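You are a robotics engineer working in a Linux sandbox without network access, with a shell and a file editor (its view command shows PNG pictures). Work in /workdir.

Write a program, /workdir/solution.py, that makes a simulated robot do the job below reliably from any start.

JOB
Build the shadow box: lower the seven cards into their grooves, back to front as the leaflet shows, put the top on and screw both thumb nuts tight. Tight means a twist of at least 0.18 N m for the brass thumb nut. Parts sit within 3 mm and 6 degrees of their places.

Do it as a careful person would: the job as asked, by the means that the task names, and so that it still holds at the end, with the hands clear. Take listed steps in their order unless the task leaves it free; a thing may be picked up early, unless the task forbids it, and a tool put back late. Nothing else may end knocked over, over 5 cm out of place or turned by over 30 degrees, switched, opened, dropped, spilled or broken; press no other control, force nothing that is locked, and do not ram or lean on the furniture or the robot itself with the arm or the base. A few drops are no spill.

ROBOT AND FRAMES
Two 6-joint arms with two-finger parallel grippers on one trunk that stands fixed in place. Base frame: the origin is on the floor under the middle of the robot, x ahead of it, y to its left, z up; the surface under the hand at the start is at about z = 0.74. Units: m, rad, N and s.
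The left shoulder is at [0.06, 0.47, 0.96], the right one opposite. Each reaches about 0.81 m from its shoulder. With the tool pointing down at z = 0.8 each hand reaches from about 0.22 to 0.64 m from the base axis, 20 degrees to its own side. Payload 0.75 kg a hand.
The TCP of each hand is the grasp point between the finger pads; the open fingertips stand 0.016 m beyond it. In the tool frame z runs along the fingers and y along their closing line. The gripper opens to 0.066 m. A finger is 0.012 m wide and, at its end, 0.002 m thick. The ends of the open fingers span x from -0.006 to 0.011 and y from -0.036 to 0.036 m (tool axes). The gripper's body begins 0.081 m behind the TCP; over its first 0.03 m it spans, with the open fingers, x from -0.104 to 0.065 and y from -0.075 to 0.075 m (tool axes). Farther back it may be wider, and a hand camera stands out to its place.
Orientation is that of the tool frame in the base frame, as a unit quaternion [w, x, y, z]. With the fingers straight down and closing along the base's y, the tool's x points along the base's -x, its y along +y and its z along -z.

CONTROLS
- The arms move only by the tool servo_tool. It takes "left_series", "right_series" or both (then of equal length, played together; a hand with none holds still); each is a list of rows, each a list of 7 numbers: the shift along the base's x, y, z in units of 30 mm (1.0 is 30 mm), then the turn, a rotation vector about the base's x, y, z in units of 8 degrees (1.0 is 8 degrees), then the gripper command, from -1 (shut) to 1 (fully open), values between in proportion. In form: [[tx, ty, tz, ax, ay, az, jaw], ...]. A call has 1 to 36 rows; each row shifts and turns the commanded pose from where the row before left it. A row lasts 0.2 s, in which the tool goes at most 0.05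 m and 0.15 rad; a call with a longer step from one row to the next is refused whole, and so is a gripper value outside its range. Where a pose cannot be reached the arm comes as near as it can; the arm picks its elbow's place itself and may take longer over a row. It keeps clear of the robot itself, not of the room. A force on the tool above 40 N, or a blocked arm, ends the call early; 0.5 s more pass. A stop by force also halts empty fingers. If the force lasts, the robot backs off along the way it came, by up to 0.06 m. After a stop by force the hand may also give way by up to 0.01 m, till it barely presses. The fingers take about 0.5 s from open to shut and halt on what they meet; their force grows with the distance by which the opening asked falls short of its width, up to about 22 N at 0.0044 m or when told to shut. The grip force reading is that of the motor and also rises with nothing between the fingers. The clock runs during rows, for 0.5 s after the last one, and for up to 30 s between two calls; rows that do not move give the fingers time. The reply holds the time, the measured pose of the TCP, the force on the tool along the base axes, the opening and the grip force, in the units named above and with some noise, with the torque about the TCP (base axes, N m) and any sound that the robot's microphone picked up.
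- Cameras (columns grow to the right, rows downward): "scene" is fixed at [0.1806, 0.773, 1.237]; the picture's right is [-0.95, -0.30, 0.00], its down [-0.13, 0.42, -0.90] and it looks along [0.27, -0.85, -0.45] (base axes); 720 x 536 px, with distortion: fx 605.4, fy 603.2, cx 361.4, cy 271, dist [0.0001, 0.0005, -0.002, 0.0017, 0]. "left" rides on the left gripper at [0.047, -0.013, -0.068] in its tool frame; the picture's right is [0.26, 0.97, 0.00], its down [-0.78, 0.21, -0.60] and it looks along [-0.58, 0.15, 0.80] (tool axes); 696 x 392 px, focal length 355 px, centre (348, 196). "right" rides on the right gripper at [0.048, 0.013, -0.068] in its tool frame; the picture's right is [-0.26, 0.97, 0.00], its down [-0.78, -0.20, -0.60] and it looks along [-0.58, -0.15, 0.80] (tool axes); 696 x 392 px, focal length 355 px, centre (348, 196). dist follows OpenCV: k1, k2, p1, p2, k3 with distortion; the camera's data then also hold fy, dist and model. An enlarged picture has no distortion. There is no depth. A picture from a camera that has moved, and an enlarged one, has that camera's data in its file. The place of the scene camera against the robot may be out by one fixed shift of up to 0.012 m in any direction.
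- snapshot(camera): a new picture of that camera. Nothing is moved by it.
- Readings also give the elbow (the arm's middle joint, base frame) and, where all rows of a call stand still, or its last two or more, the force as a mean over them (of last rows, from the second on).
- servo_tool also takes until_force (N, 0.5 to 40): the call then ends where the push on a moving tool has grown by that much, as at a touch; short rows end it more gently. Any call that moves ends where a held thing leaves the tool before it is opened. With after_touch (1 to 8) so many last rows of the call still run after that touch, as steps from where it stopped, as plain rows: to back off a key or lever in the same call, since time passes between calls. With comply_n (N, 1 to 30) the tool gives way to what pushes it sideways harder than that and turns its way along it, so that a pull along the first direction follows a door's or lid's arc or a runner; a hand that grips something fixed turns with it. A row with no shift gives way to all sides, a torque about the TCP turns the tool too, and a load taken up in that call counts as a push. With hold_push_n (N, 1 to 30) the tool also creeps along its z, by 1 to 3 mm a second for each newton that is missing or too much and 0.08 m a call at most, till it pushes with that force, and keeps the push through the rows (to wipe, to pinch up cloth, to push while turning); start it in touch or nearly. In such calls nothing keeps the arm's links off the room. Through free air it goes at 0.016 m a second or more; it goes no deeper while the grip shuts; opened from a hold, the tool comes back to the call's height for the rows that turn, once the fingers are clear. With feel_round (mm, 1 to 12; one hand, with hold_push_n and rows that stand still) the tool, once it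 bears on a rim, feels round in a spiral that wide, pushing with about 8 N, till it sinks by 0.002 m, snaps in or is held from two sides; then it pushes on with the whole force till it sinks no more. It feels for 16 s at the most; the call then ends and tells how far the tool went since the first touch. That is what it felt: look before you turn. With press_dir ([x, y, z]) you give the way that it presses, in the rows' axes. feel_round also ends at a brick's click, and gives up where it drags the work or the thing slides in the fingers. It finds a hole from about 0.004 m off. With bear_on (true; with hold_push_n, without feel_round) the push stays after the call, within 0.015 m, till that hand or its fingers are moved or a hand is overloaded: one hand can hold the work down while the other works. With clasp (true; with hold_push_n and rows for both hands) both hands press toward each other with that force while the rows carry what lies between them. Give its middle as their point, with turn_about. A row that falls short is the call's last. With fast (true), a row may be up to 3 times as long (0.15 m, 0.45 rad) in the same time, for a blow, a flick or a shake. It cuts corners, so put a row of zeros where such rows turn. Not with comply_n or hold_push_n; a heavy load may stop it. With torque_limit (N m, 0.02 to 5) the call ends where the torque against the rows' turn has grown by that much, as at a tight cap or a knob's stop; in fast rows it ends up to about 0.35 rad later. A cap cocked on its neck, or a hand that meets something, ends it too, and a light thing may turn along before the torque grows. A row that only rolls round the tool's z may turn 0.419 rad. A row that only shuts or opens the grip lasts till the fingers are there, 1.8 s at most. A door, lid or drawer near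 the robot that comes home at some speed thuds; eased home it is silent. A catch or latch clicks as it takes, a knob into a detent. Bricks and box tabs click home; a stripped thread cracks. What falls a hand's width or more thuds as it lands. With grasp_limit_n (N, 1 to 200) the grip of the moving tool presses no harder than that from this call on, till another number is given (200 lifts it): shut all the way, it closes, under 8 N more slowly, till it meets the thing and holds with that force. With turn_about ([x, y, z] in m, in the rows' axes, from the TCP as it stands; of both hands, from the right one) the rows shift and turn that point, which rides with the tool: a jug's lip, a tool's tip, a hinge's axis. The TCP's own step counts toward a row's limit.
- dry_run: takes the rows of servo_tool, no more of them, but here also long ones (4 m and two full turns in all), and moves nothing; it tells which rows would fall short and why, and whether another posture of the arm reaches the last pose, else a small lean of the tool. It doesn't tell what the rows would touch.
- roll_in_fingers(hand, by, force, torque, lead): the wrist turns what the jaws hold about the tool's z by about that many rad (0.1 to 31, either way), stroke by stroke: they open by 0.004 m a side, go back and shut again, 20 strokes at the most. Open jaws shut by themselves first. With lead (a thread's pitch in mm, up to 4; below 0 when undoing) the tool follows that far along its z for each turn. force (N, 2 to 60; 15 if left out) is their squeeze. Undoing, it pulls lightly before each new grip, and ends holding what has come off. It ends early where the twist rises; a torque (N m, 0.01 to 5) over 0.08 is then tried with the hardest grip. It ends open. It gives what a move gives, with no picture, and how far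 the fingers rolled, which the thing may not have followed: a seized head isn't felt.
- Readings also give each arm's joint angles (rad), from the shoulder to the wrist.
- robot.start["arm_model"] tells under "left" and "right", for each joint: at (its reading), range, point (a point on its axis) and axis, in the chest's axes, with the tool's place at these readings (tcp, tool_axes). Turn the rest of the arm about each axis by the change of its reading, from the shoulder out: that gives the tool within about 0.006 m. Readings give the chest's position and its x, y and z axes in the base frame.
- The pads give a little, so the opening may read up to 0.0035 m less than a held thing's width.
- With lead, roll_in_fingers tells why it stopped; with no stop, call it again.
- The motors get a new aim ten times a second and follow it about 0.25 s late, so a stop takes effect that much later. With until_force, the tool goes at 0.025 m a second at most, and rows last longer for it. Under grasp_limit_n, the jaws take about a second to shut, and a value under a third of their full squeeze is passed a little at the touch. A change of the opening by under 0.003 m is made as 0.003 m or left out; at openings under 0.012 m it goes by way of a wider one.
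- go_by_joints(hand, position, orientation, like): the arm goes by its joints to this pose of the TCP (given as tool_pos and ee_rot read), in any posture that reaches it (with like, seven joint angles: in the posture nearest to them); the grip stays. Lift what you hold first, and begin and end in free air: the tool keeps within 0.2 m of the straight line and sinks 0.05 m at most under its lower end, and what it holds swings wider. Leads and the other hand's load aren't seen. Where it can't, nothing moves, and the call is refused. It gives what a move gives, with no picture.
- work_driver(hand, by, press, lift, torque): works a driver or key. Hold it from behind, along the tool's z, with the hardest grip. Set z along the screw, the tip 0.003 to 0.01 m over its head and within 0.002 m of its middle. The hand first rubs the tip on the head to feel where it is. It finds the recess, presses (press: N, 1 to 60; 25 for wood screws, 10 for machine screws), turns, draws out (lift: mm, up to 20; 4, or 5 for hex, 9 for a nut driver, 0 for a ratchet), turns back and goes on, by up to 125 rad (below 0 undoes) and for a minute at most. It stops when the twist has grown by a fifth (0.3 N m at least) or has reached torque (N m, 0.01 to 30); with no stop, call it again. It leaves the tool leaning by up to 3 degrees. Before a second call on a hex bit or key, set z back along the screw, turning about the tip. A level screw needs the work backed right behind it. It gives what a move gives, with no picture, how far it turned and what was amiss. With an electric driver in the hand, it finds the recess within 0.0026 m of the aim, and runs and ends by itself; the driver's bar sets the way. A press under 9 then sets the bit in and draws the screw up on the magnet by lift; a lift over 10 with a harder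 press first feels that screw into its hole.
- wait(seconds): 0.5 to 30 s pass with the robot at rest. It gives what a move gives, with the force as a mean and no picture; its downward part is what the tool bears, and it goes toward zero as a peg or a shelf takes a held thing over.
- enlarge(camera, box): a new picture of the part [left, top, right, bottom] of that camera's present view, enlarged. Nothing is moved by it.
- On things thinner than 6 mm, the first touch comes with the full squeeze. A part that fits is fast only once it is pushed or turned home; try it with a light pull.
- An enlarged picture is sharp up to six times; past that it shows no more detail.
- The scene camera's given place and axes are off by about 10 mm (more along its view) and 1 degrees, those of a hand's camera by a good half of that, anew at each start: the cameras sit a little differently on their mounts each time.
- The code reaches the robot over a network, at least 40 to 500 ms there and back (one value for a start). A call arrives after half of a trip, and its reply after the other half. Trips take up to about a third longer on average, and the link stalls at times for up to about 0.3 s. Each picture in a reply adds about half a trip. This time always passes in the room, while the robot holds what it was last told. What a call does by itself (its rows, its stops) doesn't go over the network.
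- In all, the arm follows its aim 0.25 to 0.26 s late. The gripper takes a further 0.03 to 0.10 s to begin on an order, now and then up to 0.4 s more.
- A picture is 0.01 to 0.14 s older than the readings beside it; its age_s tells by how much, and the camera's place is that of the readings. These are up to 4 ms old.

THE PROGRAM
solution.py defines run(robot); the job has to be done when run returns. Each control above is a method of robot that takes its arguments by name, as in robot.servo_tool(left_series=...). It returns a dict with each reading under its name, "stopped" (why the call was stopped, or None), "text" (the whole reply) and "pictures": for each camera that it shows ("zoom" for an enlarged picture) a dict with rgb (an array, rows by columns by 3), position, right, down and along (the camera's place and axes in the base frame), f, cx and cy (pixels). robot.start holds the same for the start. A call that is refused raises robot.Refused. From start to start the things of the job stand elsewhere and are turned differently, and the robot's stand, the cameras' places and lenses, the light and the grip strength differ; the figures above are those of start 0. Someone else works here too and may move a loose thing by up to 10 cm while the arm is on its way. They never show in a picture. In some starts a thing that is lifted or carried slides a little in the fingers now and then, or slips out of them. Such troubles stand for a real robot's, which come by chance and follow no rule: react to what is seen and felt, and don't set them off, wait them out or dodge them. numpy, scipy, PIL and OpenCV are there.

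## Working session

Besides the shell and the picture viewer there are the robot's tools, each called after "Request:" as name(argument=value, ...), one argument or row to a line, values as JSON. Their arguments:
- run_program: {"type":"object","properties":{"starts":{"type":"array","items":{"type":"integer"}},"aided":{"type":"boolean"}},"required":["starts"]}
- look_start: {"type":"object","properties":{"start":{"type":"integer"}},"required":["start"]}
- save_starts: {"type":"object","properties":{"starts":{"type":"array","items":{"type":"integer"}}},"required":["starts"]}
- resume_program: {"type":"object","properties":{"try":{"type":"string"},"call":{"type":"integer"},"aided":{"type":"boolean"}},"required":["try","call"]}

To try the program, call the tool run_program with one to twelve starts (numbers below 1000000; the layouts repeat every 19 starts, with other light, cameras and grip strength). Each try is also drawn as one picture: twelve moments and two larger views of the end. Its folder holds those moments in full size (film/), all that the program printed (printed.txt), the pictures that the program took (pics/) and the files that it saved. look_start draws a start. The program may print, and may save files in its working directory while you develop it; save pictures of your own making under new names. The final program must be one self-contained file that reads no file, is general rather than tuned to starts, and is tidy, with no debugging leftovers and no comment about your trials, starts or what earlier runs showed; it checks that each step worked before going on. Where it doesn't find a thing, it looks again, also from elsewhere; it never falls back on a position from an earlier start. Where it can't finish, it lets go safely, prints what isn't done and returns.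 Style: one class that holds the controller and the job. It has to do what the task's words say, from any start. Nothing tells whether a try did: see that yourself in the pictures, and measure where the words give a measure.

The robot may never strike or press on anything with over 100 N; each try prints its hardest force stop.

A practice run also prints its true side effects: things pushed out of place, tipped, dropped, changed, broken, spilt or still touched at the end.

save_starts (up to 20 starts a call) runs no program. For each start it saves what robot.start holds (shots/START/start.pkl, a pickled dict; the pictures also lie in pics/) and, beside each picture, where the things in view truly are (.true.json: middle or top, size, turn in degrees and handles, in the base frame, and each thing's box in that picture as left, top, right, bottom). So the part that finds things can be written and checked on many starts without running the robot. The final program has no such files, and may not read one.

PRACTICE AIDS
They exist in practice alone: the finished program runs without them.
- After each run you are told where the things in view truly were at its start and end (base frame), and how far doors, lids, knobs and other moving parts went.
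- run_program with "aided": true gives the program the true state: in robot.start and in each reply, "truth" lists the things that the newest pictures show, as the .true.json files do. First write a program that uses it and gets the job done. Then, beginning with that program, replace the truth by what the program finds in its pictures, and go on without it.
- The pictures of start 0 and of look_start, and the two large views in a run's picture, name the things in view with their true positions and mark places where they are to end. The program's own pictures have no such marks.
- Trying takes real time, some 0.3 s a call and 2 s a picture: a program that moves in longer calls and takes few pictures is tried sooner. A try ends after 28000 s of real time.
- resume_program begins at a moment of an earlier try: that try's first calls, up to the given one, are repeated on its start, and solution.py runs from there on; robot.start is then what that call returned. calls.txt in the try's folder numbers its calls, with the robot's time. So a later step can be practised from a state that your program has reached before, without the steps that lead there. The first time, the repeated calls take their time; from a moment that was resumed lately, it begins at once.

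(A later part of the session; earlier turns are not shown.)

Request:
run_program(
  starts=[112,115,114,116,117,118,119,120,121,125,131,132],
)

```text
start 112: the program ran to its end; ended at 523 s after 252 calls; force stops 0; side effects: none; picture: runs/038_start112/film.png
truly, at the start (base frame, m): black tree card middle [0.41, -0.28, 0.787], turned -90.0 degrees; green meadow card middle [0.405, 0.095, 0.787], turned -90.0 degrees; teal pine wood card middle [0.53, -0.28, 0.787], turned -90.0 degrees; blue hill card middle [0.465, 0.095, 0.787], turned -90.0 degrees; purple mountain card middle [0.47, -0.28, 0.787], turned -90.0 degrees; pink cloud card middle [0.345, 0.095, 0.787], turned -90.0 degrees; yellow sun card middle [0.525, 0.095, 0.787], turned -90.0 degrees; oak top with a knob middle [0.435, 0.288, 0.767], turned -173.0 degrees; brass thumb nut middle [0.493, -0.414, 0.751], turned -142.0 degrees; brass thumb nut middle [0.428, -0.412, 0.751], turned 4.0 degrees; grooved oak frame middle [0.449, -0.09, 0.802], turned -90.0 degrees; shadow box project tray middle [0.43, -0.09, 0.75], turned -90.0 degrees; shadow box leaflet middle [0.749, -0.027, 0.873], turned -85.0 degrees
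truly, at the end (base frame, m): black tree card middle [0.332, -0.071, 0.797], turned -83.0 degrees; green meadow card middle [0.342, -0.07, 0.797], turned -84.0 degrees; teal pine wood card middle [0.35, -0.069, 0.797], turned -84.0 degrees; blue hill card middle [0.359, -0.068, 0.797], turned -83.0 degrees; purple mountain card middle [0.368, -0.068, 0.797], turned -83.0 degrees; pink cloud card middle [0.377, -0.066, 0.797], turned -83.0 degrees; yellow sun card middle [0.387, -0.065, 0.797], turned -83.0 degrees; oak top with a knob middle [0.435, 0.287, 0.767], turned -173.0 degrees; brass thumb nut middle [0.493, -0.414, 0.751], turned -142.0 degrees; brass thumb nut middle [0.428, -0.412, 0.751], turned 4.0 degrees; grooved oak frame middle [0.359, -0.068, 0.802], turned -83.0 degrees; shadow box project tray middle [0.43, -0.09, 0.75], turned -90.0 degrees; shadow box leaflet middle [0.749, -0.027, 0.873], turned -85.0 degrees

start 115: the program ran to its end; ended at 490 s after 270 calls; force stops 0; side effects: none; picture: runs/038_start115/film.png
truly, at the start (base frame, m): black tree card middle [0.51, -0.18, 0.787], turned -90.0 degrees; green meadow card middle [0.505, 0.195, 0.787], turned -90.0 degrees; teal pine wood card middle [0.63, -0.18, 0.787], turned -90.0 degrees; blue hill card middle [0.565, 0.195, 0.787], turned -90.0 degrees; purple mountain card middle [0.57, -0.18, 0.787], turned -90.0 degrees; pink cloud card middle [0.445, 0.195, 0.787], turned -90.0 degrees; yellow sun card middle [0.625, 0.195, 0.787], turned -90.0 degrees; oak top with a knob middle [0.505, 0.377, 0.767], turned -41.0 degrees; brass thumb nut middle [0.605, -0.3, 0.751], turned 90.0 degrees; brass thumb nut middle [0.535, -0.3, 0.751], turned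 90.0 degrees; grooved oak frame middle [0.549, 0.01, 0.802], turned -90.0 degrees; shadow box project tray middle [0.53, 0.01, 0.75], turned -90.0 degrees
truly, at the end (base frame, m): black tree card middle [0.414, 0.007, 0.797], turned -86.0 degrees; green meadow card middle [0.424, 0.008, 0.797], turned -86.0 degrees; teal pine wood card middle [0.433, 0.008, 0.797], turned -86.0 degrees; blue hill card middle [0.441, 0.009, 0.797], turned -86.0 degrees; purple mountain card middle [0.45, 0.009, 0.797], turned -86.0 degrees; pink cloud card middle [0.459, 0.011, 0.797], turned -86.0 degrees; yellow sun card middle [0.468, 0.011, 0.797], turned -86.0 degrees; oak top with a knob middle [0.505, 0.377, 0.767], turned -41.0 degrees; brass thumb nut middle [0.605, -0.3, 0.751], turned 90.0 degrees; brass thumb nut middle [0.535, -0.3, 0.751], turned 90.0 degrees; grooved oak frame middle [0.441, 0.009, 0.802], turned -86.0 degrees; shadow box project tray middle [0.53, 0.01, 0.75], turned -90.0 degrees; shadow box leaflet middle [0.806, 0.091, 0.873], turned -92.0 degrees

start 114: the program ran to its end; ended at 722 s after 459 calls; force stops 0; side effects: none; picture: runs/038_start114/film.png
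truly, at the start (base frame, m): black tree card middle [0.46, -0.23, 0.787], turned -90.0 degrees; green meadow card middle [0.455, 0.145, 0.787], turned -90.0 degrees; teal pine wood card middle [0.58, -0.23, 0.787], turned -90.0 degrees; blue hill card middle [0.515, 0.145, 0.787], turned -90.0 degrees; purple mountain card middle [0.52, -0.23, 0.787], turned -90.0 degrees; pink cloud card middle [0.395, 0.145, 0.787], turned -90.0 degrees; yellow sun card middle [0.575, 0.145, 0.787], turned -90.0 degrees; oak top with a knob middle [0.477, 0.315, 0.766], turned 17.0 degrees; brass thumb nut middle [0.555, -0.35, 0.751], turned 90.0 degrees; brass thumb nut middle [0.495, -0.331, 0.751], turned 154.0 degrees; grooved oak frame middle [0.499, -0.04, 0.802], turned -90.0 degrees; shadow box project tray middle [0.48, -0.04, 0.75], turned -90.0 degrees
truly, at the end (base frame, m): black tree card middle [0.474, -0.037, 0.797], turned -90.0 degrees; green meadow card middle [0.483, -0.037, 0.797], turned -90.0 degrees; teal pine wood card middle [0.492, -0.037, 0.797], turned -90.0 degrees; blue hill card middle [0.501, -0.037, 0.797], turned -90.0 degrees; oak top with a knob middle [0.501, -0.036, 0.851], turned -90.0 degrees; brass thumb nut middle [0.501, 0.03, 0.852], turned 74.0 degrees; brass thumb nut middle [0.502, -0.104, 0.852], turned 120.0 degrees; grooved oak frame middle [0.501, -0.037, 0.802], turned -90.0 degrees; shadow box project tray middle [0.48, -0.04, 0.75], turned -90.0 degrees
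Trouble with putting the left nut on: the nut is not at the fingers.
The right nut is down and bore 0.30 N m.
The left nut is down and bore 0.34 N m.
The shadow box is built.

start 116: the program ran to its end; ended at 764 s after 502 calls; force stops 0; side effects: none; picture: runs/038_start116/film.png
truly, at the start (base frame, m): black tree card middle [0.46, -0.18, 0.787], turned -90.0 degrees; green meadow card middle [0.455, 0.195, 0.787], turned -90.0 degrees; teal pine wood card middle [0.58, -0.18, 0.787], turned -90.0 degrees; blue hill card middle [0.515, 0.195, 0.787], turned -90.0 degrees; purple mountain card middle [0.52, -0.18, 0.787], turned -90.0 degrees; pink cloud card middle [0.395, 0.195, 0.787], turned -90.0 degrees; yellow sun card middle [0.575, 0.195, 0.787], turned -90.0 degrees; oak top with a knob middle [0.374, 0.352, 0.767], turned 17.0 degrees; brass thumb nut middle [0.555, -0.3, 0.751], turned 90.0 degrees; brass thumb nut middle [0.478, -0.32, 0.751], turned 27.0 degrees; grooved oak frame middle [0.5, 0.01, 0.802], turned -90.0 degrees; shadow box project tray middle [0.48, 0.01, 0.75], turned -90.0 degrees
truly, at the end (base frame, m): black tree card middle [0.474, 0.008, 0.797], turned -90.0 degrees; green meadow card middle [0.483, 0.008, 0.797], turned -90.0 degrees; teal pine wood card middle [0.492, 0.008, 0.797], turned -90.0 degrees; oak top with a knob middle [0.5, 0.008, 0.851], turned -90.0 degrees; brass thumb nut middle [0.501, 0.074, 0.852], turned 98.0 degrees; brass thumb nut middle [0.501, -0.06, 0.852], turned -17.0 degrees; grooved oak frame middle [0.501, 0.007, 0.802], turned -90.0 degrees; shadow box project tray middle [0.48, 0.01, 0.75], turned -90.0 degrees
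The right nut is down and bore 0.30 N m.
The left nut is down and bore 0.31 N m.
The shadow box is built.

start 117: the program ran to its end; ended at 862 s after 453 calls; force stops 0; side effects: none; picture: runs/038_start117/film.png
truly, at the start (base frame, m): black tree card middle [0.46, -0.18, 0.787], turned -90.0 degrees; green meadow card middle [0.455, 0.195, 0.787], turned -90.0 degrees; teal pine wood card middle [0.58, -0.18, 0.787], turned -90.0 degrees; blue hill card middle [0.515, 0.195, 0.787], turned -90.0 degrees; purple mountain card middle [0.52, -0.18, 0.787], turned -90.0 degrees; pink cloud card middle [0.395, 0.195, 0.787], turned -90.0 degrees; yellow sun card middle [0.575, 0.195, 0.787], turned -90.0 degrees; oak top with a knob middle [0.559, 0.397, 0.767], turned -112.0 degrees; brass thumb nut middle [0.537, -0.308, 0.751], turned 68.0 degrees; brass thumb nut middle [0.485, -0.3, 0.751], turned 90.0 degrees; grooved oak frame middle [0.5, 0.01, 0.802], turned -90.0 degrees; shadow box project tray middle [0.48, 0.01, 0.75], turned -90.0 degrees
truly, at the end (base frame, m): black tree card middle [0.471, 0.006, 0.797], turned -91.0 degrees; green meadow card middle [0.48, 0.006, 0.797], turned -91.0 degrees; teal pine wood card middle [0.489, 0.006, 0.797], turned -91.0 degrees; blue hill card middle [0.498, 0.006, 0.797], turned -91.0 degrees; oak top with a knob middle [0.499, 0.007, 0.851], turned -91.0 degrees; brass thumb nut middle [0.498, -0.061, 0.852], turned 38.0 degrees; brass thumb nut middle [0.499, 0.073, 0.852], turned 60.0 degrees; grooved oak frame middle [0.498, 0.006, 0.802], turned -91.0 degrees; shadow box project tray middle [0.48, 0.01, 0.75], turned -90.0 degrees
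The right nut is down and bore 0.32 N m.
The left nut is down and bore 0.30 N m.
The shadow box is built.

start 118: the program ran to its end; ended at 731 s after 512 calls; force stops 0; side effects: none; picture: runs/038_start118/film.png
truly, at the start (base frame, m): black tree card middle [0.46, -0.18, 0.787], turned -90.0 degrees; green meadow card middle [0.455, 0.195, 0.787], turned -90.0 degrees; teal pine wood card middle [0.58, -0.18, 0.787], turned -90.0 degrees; blue hill card middle [0.515, 0.195, 0.787], turned -90.0 degrees; purple mountain card middle [0.52, -0.18, 0.787], turned -90.0 degrees; pink cloud card middle [0.395, 0.195, 0.787], turned -90.0 degrees; yellow sun card middle [0.575, 0.195, 0.787], turned -90.0 degrees; oak top with a knob middle [0.58, 0.313, 0.766], turned -178.0 degrees; brass thumb nut middle [0.565, -0.317, 0.751], turned -16.0 degrees; brass thumb nut middle [0.485, -0.3, 0.751], turned 90.0 degrees; grooved oak frame middle [0.499, 0.01, 0.802], turned -90.0 degrees; shadow box project tray middle [0.48, 0.01, 0.75], turned -90.0 degrees
truly, at the end (base frame, m): black tree card middle [0.394, 0.011, 0.797], turned -91.0 degrees; green meadow card middle [0.403, 0.011, 0.797], turned -91.0 degrees; teal pine wood card middle [0.412, 0.01, 0.797], turned -91.0 degrees; blue hill card middle [0.421, 0.01, 0.797], turned -91.0 degrees; oak top with a knob middle [0.421, 0.01, 0.851], turned 89.0 degrees; brass thumb nut middle [0.406, 0.064, 0.858], turned -59.0 degrees; brass thumb nut middle [0.422, 0.077, 0.857], turned 143.0 degrees; grooved oak frame middle [0.421, 0.01, 0.802], turned -91.0 degrees; shadow box project tray middle [0.48, 0.01, 0.75], turned -90.0 degrees
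Trouble with putting the left nut on: it does not sit on its stud.
Trouble with putting the right nut on: it is nowhere to be seen.
Trouble with putting the right nut on: it is nowhere to be seen.
Trouble with putting the right nut on: it is nowhere to be seen.
Trouble with putting the right nut on: it is nowhere to be seen.
Trouble with putting the right nut on: it is nowhere to be seen.
Not done: putting the right nut on; tightening the right nut; tightening the left nut; putting the box back.

start 119: the program ran to its end; ended at 798 s after 505 calls; force stops 0; side effects: none; picture: runs/038_start119/film.png
truly, at the start (base frame, m): black tree card middle [0.46, -0.18, 0.787], turned -90.0 degrees; green meadow card middle [0.455, 0.195, 0.787], turned -90.0 degrees; teal pine wood card middle [0.58, -0.18, 0.787], turned -90.0 degrees; blue hill card middle [0.515, 0.195, 0.787], turned -90.0 degrees; purple mountain card middle [0.52, -0.18, 0.787], turned -90.0 degrees; pink cloud card middle [0.395, 0.195, 0.787], turned -90.0 degrees; yellow sun card middle [0.575, 0.195, 0.787], turned -90.0 degrees; oak top with a knob middle [0.552, 0.403, 0.767], turned -144.0 degrees; brass thumb nut middle [0.555, -0.3, 0.751], turned 90.0 degrees; brass thumb nut middle [0.485, -0.3, 0.751], turned 90.0 degrees; grooved oak frame middle [0.499, 0.01, 0.802], turned -90.0 degrees; shadow box project tray middle [0.48, 0.01, 0.75], turned -90.0 degrees
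truly, at the end (base frame, m): black tree card middle [0.472, 0.011, 0.797], turned -90.0 degrees; green meadow card middle [0.481, 0.011, 0.797], turned -90.0 degrees; teal pine wood card middle [0.49, 0.011, 0.797], turned -90.0 degrees; oak top with a knob middle [0.498, 0.011, 0.851], turned 90.0 degrees; brass thumb nut middle [0.499, -0.057, 0.852], turned 36.0 degrees; brass thumb nut middle [0.499, 0.077, 0.852], turned 107.0 degrees; grooved oak frame middle [0.499, 0.01, 0.802], turned -90.0 degrees; shadow box project tray middle [0.48, 0.01, 0.75], turned -90.0 degrees
The right nut is down and bore 0.34 N m.
The left nut is down and bore 0.27 N m.
The shadow box is built.

start 120: the program ran to its end; ended at 736 s after 401 calls; force stops 0; side effects: none; picture: runs/038_start120/film.png
truly, at the start (base frame, m): black tree card middle [0.36, -0.18, 0.787], turned -90.0 degrees; green meadow card middle [0.355, 0.195, 0.787], turned -90.0 degrees; teal pine wood card middle [0.48, -0.18, 0.787], turned -90.0 degrees; blue hill card middle [0.415, 0.195, 0.787], turned -90.0 degrees; purple mountain card middle [0.42, -0.18, 0.787], turned -90.0 degrees; pink cloud card middle [0.295, 0.195, 0.787], turned -90.0 degrees; yellow sun card middle [0.475, 0.195, 0.787], turned -90.0 degrees; oak top with a knob middle [0.431, 0.401, 0.767], turned 107.0 degrees; brass thumb nut middle [0.455, -0.3, 0.751], turned 90.0 degrees; brass thumb nut middle [0.385, -0.3, 0.751], turned 90.0 degrees; grooved oak frame middle [0.399, 0.01, 0.802], turned -90.0 degrees; shadow box project tray middle [0.38, 0.01, 0.75], turned -90.0 degrees; shadow box leaflet middle [0.708, 0.051, 0.873], turned -95.0 degrees
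truly, at the end (base frame, m): black tree card middle [0.363, 0.008, 0.797], turned -93.0 degrees; green meadow card middle [0.372, 0.008, 0.797], turned -93.0 degrees; teal pine wood card middle [0.381, 0.006, 0.797], turned -93.0 degrees; blue hill card middle [0.39, 0.007, 0.797], turned -93.0 degrees; oak top with a knob middle [0.391, 0.006, 0.851], turned 87.0 degrees; brass thumb nut middle [0.393, 0.073, 0.852], turned 98.0 degrees; brass thumb nut middle [0.386, -0.061, 0.852], turned 64.0 degrees; grooved oak frame middle [0.389, 0.006, 0.802], turned -93.0 degrees; shadow box project tray middle [0.38, 0.01, 0.75], turned -90.0 degrees
The right nut is down and bore 0.31 N m.
The left nut is down and bore 0.31 N m.
The shadow box is built.

start 121: the program ran to its end; ended at 902 s after 452 calls; force stops 0; side effects: none; picture: runs/038_start121/film.png
truly, at the start (base frame, m): black tree card middle [0.41, -0.18, 0.787], turned -90.0 degrees; green meadow card middle [0.405, 0.195, 0.787], turned -90.0 degrees; teal pine wood card middle [0.53, -0.18, 0.787], turned -90.0 degrees; blue hill card middle [0.465, 0.195, 0.787], turned -90.0 degrees; purple mountain card middle [0.47, -0.18, 0.787], turned -90.0 degrees; pink cloud card middle [0.345, 0.195, 0.787], turned -90.0 degrees; yellow sun card middle [0.525, 0.195, 0.787], turned -90.0 degrees; oak top with a knob middle [0.379, 0.382, 0.765], turned 44.0 degrees; brass thumb nut middle [0.505, -0.3, 0.751], turned 90.0 degrees; brass thumb nut middle [0.435, -0.3, 0.751], turned 90.0 degrees; grooved oak frame middle [0.45, 0.01, 0.802], turned -90.0 degrees; shadow box project tray middle [0.43, 0.01, 0.75], turned -90.0 degrees
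truly, at the end (base frame, m): black tree card middle [0.395, 0.017, 0.797], turned -90.0 degrees; green meadow card middle [0.404, 0.017, 0.797], turned -90.0 degrees; teal pine wood card middle [0.413, 0.017, 0.797], turned -90.0 degrees; oak top with a knob middle [0.423, 0.018, 0.851], turned 90.0 degrees; brass thumb nut middle [0.423, 0.084, 0.852], turned 65.0 degrees; brass thumb nut middle [0.422, -0.05, 0.852], turned 32.0 degrees; grooved oak frame middle [0.422, 0.017, 0.802], turned -90.0 degrees; shadow box project tray middle [0.43, 0.01, 0.75], turned -90.0 degrees
The right nut is down and bore 0.33 N m.
The left nut is down and bore 0.33 N m.
The shadow box is built.

start 125: the program ran to its end; ended at 868 s after 528 calls; force stops 0; side effects: none; picture: runs/038_start125/film.png
truly, at the start (base frame, m): black tree card middle [0.41, -0.28, 0.787], turned -90.0 degrees; green meadow card middle [0.405, 0.095, 0.787], turned -90.0 degrees; teal pine wood card middle [0.53, -0.28, 0.787], turned -90.0 degrees; blue hill card middle [0.465, 0.095, 0.787], turned -90.0 degrees; purple mountain card middle [0.47, -0.28, 0.787], turned -90.0 degrees; pink cloud card middle [0.345, 0.095, 0.787], turned -90.0 degrees; yellow sun card middle [0.525, 0.095, 0.787], turned -90.0 degrees; oak top with a knob middle [0.413, 0.274, 0.766], turned 100.0 degrees; brass thumb nut middle [0.505, -0.4, 0.751], turned 90.0 degrees; brass thumb nut middle [0.435, -0.4, 0.751], turned 90.0 degrees; grooved oak frame middle [0.45, -0.09, 0.802], turned -90.0 degrees; shadow box project tray middle [0.43, -0.09, 0.75], turned -90.0 degrees; shadow box leaflet middle [0.746, 0.015, 0.873], turned -89.0 degrees
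truly, at the end (base frame, m): black tree card middle [0.423, -0.09, 0.797], turned -90.0 degrees; green meadow card middle [0.431, -0.09, 0.797], turned -90.0 degrees; teal pine wood card middle [0.441, -0.09, 0.797], turned -90.0 degrees; blue hill card middle [0.449, -0.09, 0.797], turned -90.0 degrees; oak top with a knob middle [0.45, -0.089, 0.851], turned 90.0 degrees; brass thumb nut middle [0.45, -0.156, 0.852], turned 72.0 degrees; brass thumb nut middle [0.45, -0.022, 0.852], turned 29.0 degrees; grooved oak frame middle [0.449, -0.089, 0.802], turned -90.0 degrees; shadow box project tray middle [0.43, -0.09, 0.75], turned -90.0 degrees
Trouble with putting the right nut on: the nut is not at the fingers.
The right nut is down and bore 0.30 N m.
The left nut is down and bore 0.34 N m.
The shadow box is built.

start 131: the program ran to its end; ended at 878 s after 487 calls; force stops 0; side effects: none; picture: runs/038_start131/film.png
truly, at the start (base frame, m): black tree card middle [0.41, -0.28, 0.787], turned -90.0 degrees; green meadow card middle [0.405, 0.095, 0.787], turned -90.0 degrees; teal pine wood card middle [0.53, -0.28, 0.787], turned -90.0 degrees; blue hill card middle [0.465, 0.095, 0.787], turned -90.0 degrees; purple mountain card middle [0.47, -0.28, 0.787], turned -90.0 degrees; pink cloud card middle [0.345, 0.095, 0.787], turned -90.0 degrees; yellow sun card middle [0.525, 0.095, 0.787], turned -90.0 degrees; oak top with a knob middle [0.435, 0.288, 0.767], turned -173.0 degrees; brass thumb nut middle [0.493, -0.414, 0.751], turned -142.0 degrees; brass thumb nut middle [0.428, -0.412, 0.751], turned 4.0 degrees; grooved oak frame middle [0.449, -0.09, 0.802], turned -90.0 degrees; shadow box project tray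 middle [0.43, -0.09, 0.75], turned -90.0 degrees
truly, at the end (base frame, m): black tree card middle [0.423, -0.09, 0.797], turned -90.0 degrees; green meadow card middle [0.432, -0.091, 0.797], turned -90.0 degrees; teal pine wood card middle [0.441, -0.09, 0.797], turned -90.0 degrees; oak top with a knob middle [0.45, -0.09, 0.851], turned 90.0 degrees; brass thumb nut middle [0.45, -0.157, 0.852], turned -156.0 degrees; brass thumb nut middle [0.45, -0.023, 0.852], turned -49.0 degrees; grooved oak frame middle [0.45, -0.09, 0.802], turned -90.0 degrees; shadow box project tray middle [0.43, -0.09, 0.75], turned -90.0 degrees
Trouble with putting the right nut on: the nut is not at the fingers.
The right nut is down and bore 0.31 N m.
The left nut is down and bore 0.31 N m.
The shadow box is built.

start 132: the program ran to its end; ended at 684 s after 424 calls; force stops 0; side effects: none; picture: runs/038_start132/film.png
truly, at the start (base frame, m): black tree card middle [0.36, -0.18, 0.787], turned -90.0 degrees; green meadow card middle [0.355, 0.195, 0.787], turned -90.0 degrees; teal pine wood card middle [0.48, -0.18, 0.787], turned -90.0 degrees; blue hill card middle [0.415, 0.195, 0.787], turned -90.0 degrees; purple mountain card middle [0.42, -0.18, 0.787], turned -90.0 degrees; pink cloud card middle [0.295, 0.195, 0.787], turned -90.0 degrees; yellow sun card middle [0.475, 0.195, 0.787], turned -90.0 degrees; oak top with a knob middle [0.465, 0.379, 0.767], turned 130.0 degrees; brass thumb nut middle [0.455, -0.3, 0.751], turned 90.0 degrees; brass thumb nut middle [0.385, -0.3, 0.751], turned 90.0 degrees; grooved oak frame middle [0.399, 0.01, 0.802], turned -90.0 degrees; shadow box project tray middle [0.38, 0.01,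 0.75], turned -90.0 degrees; shadow box leaflet middle [0.674, 0.031, 0.873], turned -92.0 degrees
truly, at the end (base frame, m): black tree card middle [0.362, 0.013, 0.797], turned -92.0 degrees; green meadow card middle [0.37, 0.012, 0.797], turned -92.0 degrees; teal pine wood card middle [0.38, 0.012, 0.797], turned -92.0 degrees; blue hill card middle [0.389, 0.012, 0.797], turned -92.0 degrees; oak top with a knob middle [0.388, 0.011, 0.851], turned 89.0 degrees; brass thumb nut middle [0.386, -0.055, 0.852], turned 66.0 degrees; brass thumb nut middle [0.391, 0.078, 0.852], turned 95.0 degrees; grooved oak frame middle [0.388, 0.012, 0.802], turned -92.0 degrees; shadow box project tray middle [0.38, 0.01, 0.75], turned -90.0 degrees
The right nut is down and bore 0.34 N m.
The left nut is down and bore 0.30 N m.
The shadow box is built.
```

```bash
cd /workdir && python3 dev/rep.py 038 2>&1 | head -150; wc -l src/*.py
```

```text
== 038_start112 252 522.1 DU
  0 finding the parts            n= 21 Fz   3 [0.12 0.59 0.26 0.18 0.47 0.25] [447.44 -87.31 742.83] 0.408
 21 drawing the frame near       n= 17 Fz  -0 0.798 [-0.24  0.54  1.33 -0.17  0.26 -0.2 ]
 38 the yellow card in           n= 39 Fz   3 q 0.66 0.91 0.92 0.92 0.89 0.95 fr 0.80 seat [1.   1.   0.05 0.   0.   0.  ] mv 1 23 1 2 2
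 77 the pink card in             n= 20 Fz   1 q 0.75 0.96 0.92 fr 0.81 seat [1. 1. 0. 0. 0. 0.] mv 2 2
 97 the purple card in           n= 36 Fz   7 q 0.82 0.92 0.87 0.94 0.94 0.86 fr 0.43 seat [1.   1.   0.04 0.   0.   0.  ] mv 1 17 1 4 2
133 the blue card in             n= 35 Fz   3 q 0.81 0.90 0.94 0.89 0.94 0.95 fr 0.78 seat [1.   1.   0.01 0.   0.   0.  ] mv 1 17 1 1 1
168 the teal card in             n= 21 Fz   2 q 0.85 0.87 0.80 fr 0.72 seat [1.   1.   0.16 0.01 0.   0.  ] mv 4 1
189 the green card in            n= 37 Fz   2 q 0.83 0.94 0.89 0.92 0.95 0.92 fr 0.80 seat [1.   1.   0.02 0.   0.   0.  ] mv 1 10 1 1 0
226 the black card in            n= 26 Fz   2 q 0.31 0.90 0.79 fr 0.74 seat [0.95 0.7  0.46 0.26 0.17 0.07] mv 3 9
252 the top on                   n=  0 Fz   0 q   mv 
== 038_start114 459 721.6 DU
  0 finding the parts            n= 21 Fz   3 [0.23 0.37 0.24 0.2  0.33 0.25] [493.35 -39.6  744.39] -0.108
 21 drawing the frame near       n= 15 Fz   0 0.776 [-0.03  0.29 -1.56 -0.08  0.14 -0.05]
 36 the yellow card in           n= 20 Fz   2 q 0.88 0.90 0.95 fr 0.75 seat [1.   1.   0.14 0.   0.   0.  ] mv 2 3
 56 the pink card in             n= 18 Fz   1 q 0.80 0.94 0.88 fr 0.75 seat [1. 1. 0. 0. 0. 0.] mv 1 1
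 74 the purple card in           n= 23 Fz   2 q 0.85 0.87 0.91 fr 0.73 seat [1.   1.   0.05 0.   0.   0.  ] mv 2 3
 97 the blue card in             n= 19 Fz   0 q 0.85 0.97 0.83 fr 0.75 seat [1.   1.   0.17 0.   0.   0.  ] mv 2 2
116 the teal card in             n= 22 Fz   3 q 0.84 0.92 0.83 fr 0.72 seat [1.   1.   0.06 0.   0.   0.  ] mv 2 4
138 the green card in            n= 19 Fz   1 q 0.76 0.91 0.89 fr 0.72 seat [1.   1.   0.19 0.01 0.   0.  ] mv 1 1
157 the black card in            n= 21 Fz   1 q 0.41 0.81 0.79 fr 0.72 seat [1.   0.96 0.43 0.18 0.05 0.01] mv 2 5
178 the top on                   n= 21 Fz   0 q 0.83 0.88 0.89 0.84  mv 1 0 0
199 the left nut on              n=  5 Fz  -1 find 0.83 q 0.13 tries 0 
      !! 204 333.4 TROUBLE putting the left nut on the nut is not at the fingers
204 the left nut on              n= 35 Fz   1 find 0.74 0.76 q 0.82 tries 1 [  0.32  -0.56 105.88] 0.492
239 the right nut on             n= 24 Fz   3 find 0.75 0.80 q 0.77 tries 1 [  0.28  -0.48 105.39] 0.331
263 tightening the right nut     n= 62 Fz   3 q 0.81 box 0.57 strokes 13 h 0.051 twist 0.232 0.223 0.328 0.265 0.335 G 33.0
325 tightening the left nut      n=118 Fz   7 q 0.79 box 0.58 strokes 12 h 0.83 twist 0.316 0.266 0.33 0.344 G 32.8
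443 the box back                 n= 14 Fz   3 0.618 [-0.52  0.42 -4.13 -0.65  0.81  0.42]
457 clearing the hands           n=  2 Fz   4
== 038_start115 270 489.4 DU
  0 finding the parts            n= 21 Fz   3 [0.47 0.11 0.51 0.28 0.21 0.15] [555.38   7.11 743.57] -0.351
 21 drawing the frame near       n= 19 Fz   0 0.791 [-0.93  2.43 -1.77  0.39  0.41 -0.05]
 40 the yellow card in           n= 36 Fz   5 q 0.75 0.96 0.94 0.93 0.89 0.95 fr 0.66 seat [1.   1.   0.03 0.   0.   0.  ] mv 2 19 1 2 2
 76 the pink card in             n= 24 Fz   2 q 0.53 0.91 0.96 fr 0.80 seat [1. 1. 0. 0. 0. 0.] mv 3 2
100 the purple card in           n= 44 Fz   4 q 0.60 0.89 0.80 0.96 0.95 0.86 fr 0.67 seat [1.   1.   0.01 0.   0.   0.  ] mv 1 16 1 3 2
144 the blue card in             n= 39 Fz   4 q 0.68 0.92 0.92 0.91 0.95 0.87 fr 0.49 seat [1.   1.   0.01 0.   0.   0.  ] mv 3 15 2 3 1
183 the teal card in             n= 27 Fz   2 q 0.94 0.91 0.83 fr 0.65 seat [1.   1.   0.16 0.01 0.   0.  ] mv 2 3
210 the green card in            n= 36 Fz   6 q 0.66 0.97 0.91 0.89 0.95 0.88 fr 0.49 seat [1.   1.   0.09 0.   0.   0.  ] mv 3 15 1 3 0
246 the black card in            n= 24 Fz   3 q 0.40 0.80 0.77 fr 0.67 seat [0.98 0.94 0.42 0.07 0.   0.  ] mv 3 9
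270 the top on                   n=  0 Fz   0 q   mv 
== 038_start116 502 764.2 DU
  0 finding the parts            n= 21 Fz   4 [0.2  0.1  0.28 0.19 0.14 0.15] [498.21   8.56 743.9 ] -0.195
 21 drawing the frame near       n= 14 Fz   0 0.779 [-0.28  0.76 -0.15  0.15  0.11 -0.08]
 35 the yellow card in           n= 19 Fz   2 q 0.79 0.96 0.95 fr 0.77 seat [1.   1.   0.06 0.   0.   0.  ] mv 1 1
 54 the pink card in             n= 20 Fz   1 q 0.68 0.89 0.90 fr 0.76 seat [0.96 0.97 0.   0.   0.   0.  ] mv 4 2
 74 the purple card in           n= 19 Fz   1 q 0.81 0.92 0.90 fr 0.73 seat [1.   1.   0.02 0.   0.   0.  ] mv 2 1
 93 the blue card in             n= 20 Fz   1 q 0.84 0.91 0.85 fr 0.75 seat [1.   1.   0.04 0.   0.   0.  ] mv 2 0
113 the teal card in             n= 20 Fz   1 q 0.73 0.89 0.80 fr 0.73 seat [1.   1.   0.06 0.   0.   0.  ] mv 2 3
133 the green card in            n= 18 Fz   1 q 0.81 0.92 0.85 fr 0.75 seat [1.   1.   0.06 0.   0.   0.  ] mv 2 1
151 the black card in            n= 19 Fz   1 q 0.77 0.73 0.72 fr 0.73 seat [0.99 0.89 0.25 0.05 0.01 0.  ] mv 1 5
170 the top on                   n= 21 Fz   2 q 0.82 0.88 0.9 0.86  mv 1 0 1
191 the left nut on              n= 84 Fz   6 find 0.77 0.83 q 0.77 tries 9 [  0.07   0.87 105.8 ] 0.783
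275 the right nut on             n= 22 Fz   3 find 0.65 0.75 q 0.79 tries 1 [  0.53  -0.03 105.88] 0.374
297 tightening the right nut     n=100 Fz   4 q 0.80 box 0.6 strokes 12 h 0.206 twist 0.223 0.274 0.336 G 32.6
397 tightening the left nut      n= 89 Fz   4 q 0.80 box 0.60 strokes 11 h 0.799 twist 0.258 0.237 0.267 0.347 G 32.7
486 the box back                 n= 14 Fz   2 0.704 [ 0.23 -0.42 -0.74  0.32  0.29  0.02]
500 clearing the hands           n=  2 Fz  -0
== 038_start117 453 861.9 DU
  0 finding the parts            n= 21 Fz   3 [0.19 0.22 0.17 0.19 0.14 0.29] [501.08  15.91 744.28] 0.511
 21 drawing the frame near       n= 18 Fz   1 0.81 [-1.53 -0.69 -1.21  0.12  0.27 -0.02]
 39 the yellow card in           n= 21 Fz   3 q 0.82 0.91 0.93 fr 0.80 seat [1.   1.   0.14 0.   0.   0.  ] mv 2 1
 60 the pink card in             n= 17 Fz   1 q 0.74 0.93 0.91 fr 0.80 seat [0.95 0.97 0.   0.   0.   0.  ] mv 1 1
 77 the purple card in           n= 20 Fz   1 q 0.90 0.96 0.93 fr 0.74 seat [1.   1.   0.03 0.   0.   0.  ] mv 1 1
 97 the blue card in             n= 20 Fz   2 q 0.72 0.93 0.86 fr 0.77 seat [1.   1.   0.02 0.   0.   0.  ] mv 2 2
117 the teal card in             n= 24 Fz   3 q 0.90 0.90 0.94 fr 0.76 seat [1.   1.   0.03 0.   0.   0.  ] mv 1 2
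141 the green card in            n= 21 Fz   1 q 0.68 0.91 0.88 fr 0.76 seat [1.   1.   0.08 0.   0.   0.  ] mv 2 2
162 the black card in            n= 20 Fz   1 q 0.30 0.94 0.85 fr 0.76 seat [0.99 0.97 0.43 0.09 0.03 0.  ] mv 1 3
182 the top on                   n= 25 Fz   3 q 0.80 0.83 0.87 0.77  mv 3 1 0
207 the left nut on              n= 24 Fz   0 find 0.89 q 0.82 tries 1 [  0.13  -0.54 105.98] 0.378
231 the right nut on             n= 23 Fz   4 find 0.87 0.89 q 0.84 tries 1 [ -0.03  -0.43 105.69] 0.305
254 tightening the right nut     n= 64 Fz   2 q 0.83 box 0.59 strokes 12 h 0.007 twist 0.168 0.252 0.258 0.239 0.27 0.303 0.333 G 27.8
318 tightening the left nut      n=119 Fz   5 q 0.79 box 0.52 strokes 12 h -5.877 twist 0.274 0.293 0.305 0.291 0.31 G 28.1
437 the box back                 n= 14 Fz   2 0.721 [-2.88 -2.8   0.83 -0.08  0.3  -0.36]
451 clearing the hands           n=  2 Fz   2
== 038_start118 512 731.4 DU
  0 finding the parts            n= 21 Fz   1 [0.19 0.33 0.09 0.18 0.13] [500.92   5.56 744.03] -0.347
 21 drawing the frame near       n= 14 Fz   2 0.809 [ 0.59  0.3  -3.62  0.34  0.05  0.12]
 35 the yellow card in           n= 21 Fz   3 q 0.74 0.94 0.95 fr 0.83 seat [1. 1. 0. 0. 0. 0.] mv 1 2
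 56 the pink card in             n= 21 Fz   2 q 0.70 0.93 0.96 fr 0.82 seat [1. 1. 0. 0. 0. 0.] mv 2 1
 77 the purple card in           n= 21 Fz   2 q 0.82 0.95 0.95 fr 0.77 seat [1. 1. 0. 0. 0. 0.] mv 2 2
 98 the blue card in             n= 21 Fz   2 q 0.79 0.97 0.91 fr 0.8 seat [1.   1.   0.03 0.   0.   0.  ] mv 0 1
119 the teal card in             n= 24 Fz   1 q 0.81 0.93 0.91 fr 0.77 seat [1.   1.   0.05 0.   0.   0.  ] mv 4 2
143 the green card in            n= 20 Fz   1 q 0.80 0.93 0.92 fr 0.78 seat [1.   1.   0.03 0.   0.   0.  ] mv 1 2
163 the black card in            n= 21 Fz   3 q 0.27 0.97 0.85 fr 0.77 seat [0.99 0.87 0.18 0.06 0.02 0.  ] mv 3 4
184 the top on                   n= 24 Fz   2 q 0.8 0.92 0.93 0.88  mv 1 0 1
208 the left nut on              n= 39 Fz   4 find 0.88 q 0.79 tries 3 [ -1.37  -0.38 110.14] 0.57
      !! 247 391.9 TROUBLE putting the left nut on it does not sit on its stud
247 the left nut on              n= 91 Fz   7 find 0.79 0.88 q 0.64 tries 7 [ -1.94   2.1  101.99] 0.46
338 the right nut on             n= 26 Fz   2 find 0 0 0 0 0 0 0 0 0 0 0 0 0 q - tries 0 
      !! 364 536.3 TROUBLE putting the right nut on it is nowhere to be seen
364 the right nut on             n= 35 Fz   3 find 0 0 0 0 0 0 0 0 0 0 0 0 0 q - tries 0 
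      !! 399 582.2 TROUBLE putting the right nut on it is nowhere to be seen
399 the right nut on             n= 35 Fz   3 find 0 0 0 0 0 0 0 0 0 0 0 0 0 q - tries 0 
      !! 434 628.0 TROUBLE putting the right nut on it is nowhere to be seen
434 the right nut on             n= 35 Fz   3 find 0 0 0 0 0 0 0 0 0 0 0 0 0 q - tries 0 
      !! 469 673.7 TROUBLE putting the right nut on it is nowhere to be seen
469 the right nut on             n= 35 Fz   3 find 0 0 0 0 0 0 0 0 0 0 0 0 0 q - tries 0 
      !! 504 719.7 TROUBLE putting the right nut on it is nowhere to be seen
504 clearing the hands           n=  8 Fz   1
== 038_start119 505 798.4 DU
  0 finding the parts            n= 28 Fz   4 [0.21 0.07 0.19 0.19 0.14] [495.49  19.33 743.18] 1.104
 28 drawing the frame near       n= 15 Fz   1 0.805 [ 0.23  1.13  0.62  0.05 -0.06  0.12]
 43 the yellow card in           n= 20 Fz   4 q 0.67 0.87 0.93 fr 0.81 seat [1.   1.   0.08 0.   0.   0.  ] mv 1 1
 63 the pink card in             n= 22 Fz   3 q 0.67 0.97 0.95 fr 0.81 seat [1. 1. 0. 0. 0. 0.] mv 2 4
 85 the purple card in           n= 22 Fz   4 q 0.83 0.97 0.90 fr 0.74 seat [1.   1.   0.05 0.   0.   0.  ] mv 2 2
107 the blue card in             n= 21 Fz   2 q 0.69 0.94 0.87 fr 0.79 seat [1.   1.   0.04 0.   0.   0.  ] mv 4 1
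128 the teal card in             n= 23 Fz   1 q 0.85 0.93 0.88 fr 0.76 seat [1.   1.   0.05 0.   0.   0.  ] mv 2 2
151 the green card in            n= 18 Fz   2 q 0.74 0.89 0.90 fr 0.77 seat [1.   1.   0.12 0.   0.   0.  ] mv 2 1
169 the black card in            n= 19 Fz   2 q 0.22 0.87 0.83 fr 0.76 seat [1.   0.89 0.32 0.1  0.02 0.  ] mv 1 8
188 the top on                   n= 24 Fz   2 q 0.84 0.90 0.92 0.83  mv 1 0 0
212 the left nut on              n= 32 Fz   6 find 0.88 q 0.83 tries 2 [ -0.93  -0.7  106.08] 0.325
244 the right nut on             n= 29 Fz   7 find 0.83 0.92 q 0.82 tries 1 [  0.31  -0.24 106.25] 0.295
273 tightening the right nut     n=128 Fz   7 q 0.81 box 0.64 strokes 13 h 0.008 twist 0.179 0.177 0.176 0.25 0.258 0.301 0.267 0.311 0.361 G 22.7
401 tightening the left nut      n= 84 Fz   7 q 0.75 box 0.67 strokes 11 h -3.203 twist 0.151 0.273 0.17 0.215 0.254 0.181 0.292 0.247 0.254 G 23.1
485 the box back                 n= 18 Fz   2 0.746 [-1.18  0.78 -0.16  0.27  0.2  -0.32]
503 clearing the hands           n=  2 Fz   2
== 038_start120 401 735.6 DU
  0 finding the parts            n= 21 Fz   4 [0.18 0.32 0.26 0.18 0.39 0.19] [395.62  12.59 745.17] 0.215
 21 drawing the frame near       n=  0 Fz   0 
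 21 the yellow card in           n= 20 Fz   1 q 0.71 0.95 0.89 fr 0.80 seat [1.   1.   0.06 0.   0.   0.  ] mv 1 2
 41 the pink card in             n= 18 Fz   2 q 0.69 0.92 0.90 fr 0.82 seat [0.98 0.99 0.   0.   0.   0.  ] mv 1 0
 59 the purple card in           n= 18 Fz   2 q 0.77 0.87 0.98 fr 0.81 seat [1. 1. 0. 0. 0. 0.] mv 1 1
 77 the blue card in             n= 20 Fz   1 q 0.75 0.94 0.86 fr 0.78 seat [1.   1.   0.02 0.   0.   0.  ] mv 2 3
 97 the teal card in             n= 19 Fz   1 q 0.79 0.94 0.96 fr 0.81 seat [1.   1.   0.01 0.   0.   0.  ] mv 2 1
116 the green card in            n= 19 Fz   2 q 0.77 0.94 0.85 fr 0.78 seat [1.   1.   0.09 0.   0.   0.  ] mv 1 1
135 the black card in            n= 18 Fz   2 q 0.62 0.95 0.91 fr 0.80 seat [1.   0.99 0.17 0.05 0.01 0.  ] mv 2 1
153 the top on                   n= 22 Fz   1 q 0.79 0.90 0.91 0.77  mv 2 1 1
175 the left nut on              n= 21 Fz   2 find 0.93 q 0.83 tries 1 [ -0.12  -0.45 105.53] 0.48
196 the right nut on             n= 21 Fz   5 find 0.82 0.91 q 0.81 tries 1 [  0.1   -0.67 105.71] 0.266
217 tightening the right nut     n=106 Fz   1 q 0.81 box 0.61 strokes 13 h -0.495 twist 0.124 0.169 0.176 0.218 0.194 0.216 0.313 0.305 G 32.8
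323 tightening the left nut      n= 76 Fz   2 q 0.81 box 0.93 strokes 11 h 0.857 twist 0.197 0.194 0.206 0.215 0.256 0.334 0.294 G 32.7
399 the box back                 n=  0 Fz   0 
399 clearing the hands           n=  2 Fz   4
== 038_start121 452 901.9 DU
  0 finding the parts            n= 21 Fz   4 [0.11 0.16 0.11 0.18 0.16] [453.15  10.35 743.66] 0.436
 21 drawing the frame near       n= 16 Fz  -1 0.782 [-0.08  0.26 -1.08  0.19 -0.09 -0.11]
 37 the yellow card in           n= 23 Fz   1 q 0.67 0.91 0.88 fr 0.78 seat [1.  1.  0.1 0.  0.  0. ] mv 2 1
 60 the pink card in             n= 20 Fz   3 q 0.67 0.95 0.93 fr 0.77 seat [1. 1. 0. 0. 0. 0.] mv 1 2
 80 the purple card in           n= 24 Fz   1 q 0.80 0.78 0.94 fr 0.73 seat [1.   1.   0.06 0.   0.   0.  ] mv 1 1
104 the blue card in             n= 21 Fz   2 q 0.74 0.89 0.87 fr 0.79 seat [1.   1.   0.07 0.   0.   0.  ] mv 2 1
125 the teal card in             n= 20 Fz   1 q 0.76 0.89 0.93 fr 0.73 seat [1.   1.   0.03 0.   0.   0.  ] mv 0 2
145 the green card in            n= 20 Fz   2 q 0.77 0.94 0.88 fr 0.77 seat [1.   1.   0.03 0.   0.   0.  ] mv 5 1
165 the black card in            n= 19 Fz   3 q 0.51 0.79 0.87 fr 0.73 seat [1.   0.97 0.42 0.08 0.01 0.  ] mv 1 2
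184 the top on                   n= 22 Fz   3 q 0.77 0.8 0.82 0.61  mv 1 1 5
206 the left nut on              n= 27 Fz   6 find 0.87 q 0.81 tries 2 [  0.22  -0.13 105.01] 0.213
233 the right nut on             n= 22 Fz   4 find 0.66 0.89 q 0.81 tries 1 [ -0.39  -0.91 105.68] 0.08
255 tightening the right nut     n=110 Fz   5 q 0.79 box 0.59 strokes 12 h -0.215 twist 0.163 0.226 0.186 0.243 0.241 0.287 0.294 0.306 0.345 G 33.5
365 tightening the left nut      n= 85 Fz   5 q 0.80 box 0.43 strokes 11 h 0.985 twist 0.115 0.222 0.218 0.293 0.267 0.26 0.39 G 32.3
450 the box back                 n=  0 Fz   0 
  148 src/a_geometry.py
   86 src/b_models.py
  174 src/c_fit.py
  223 src/e_robot.py
  217 src/f_find.py
   89 src/g_frame.py
   91 src/h_cards.py
   84 src/i_top.py
  158 src/j_nuts.py
   59 src/k_job.py
 1329 total
```

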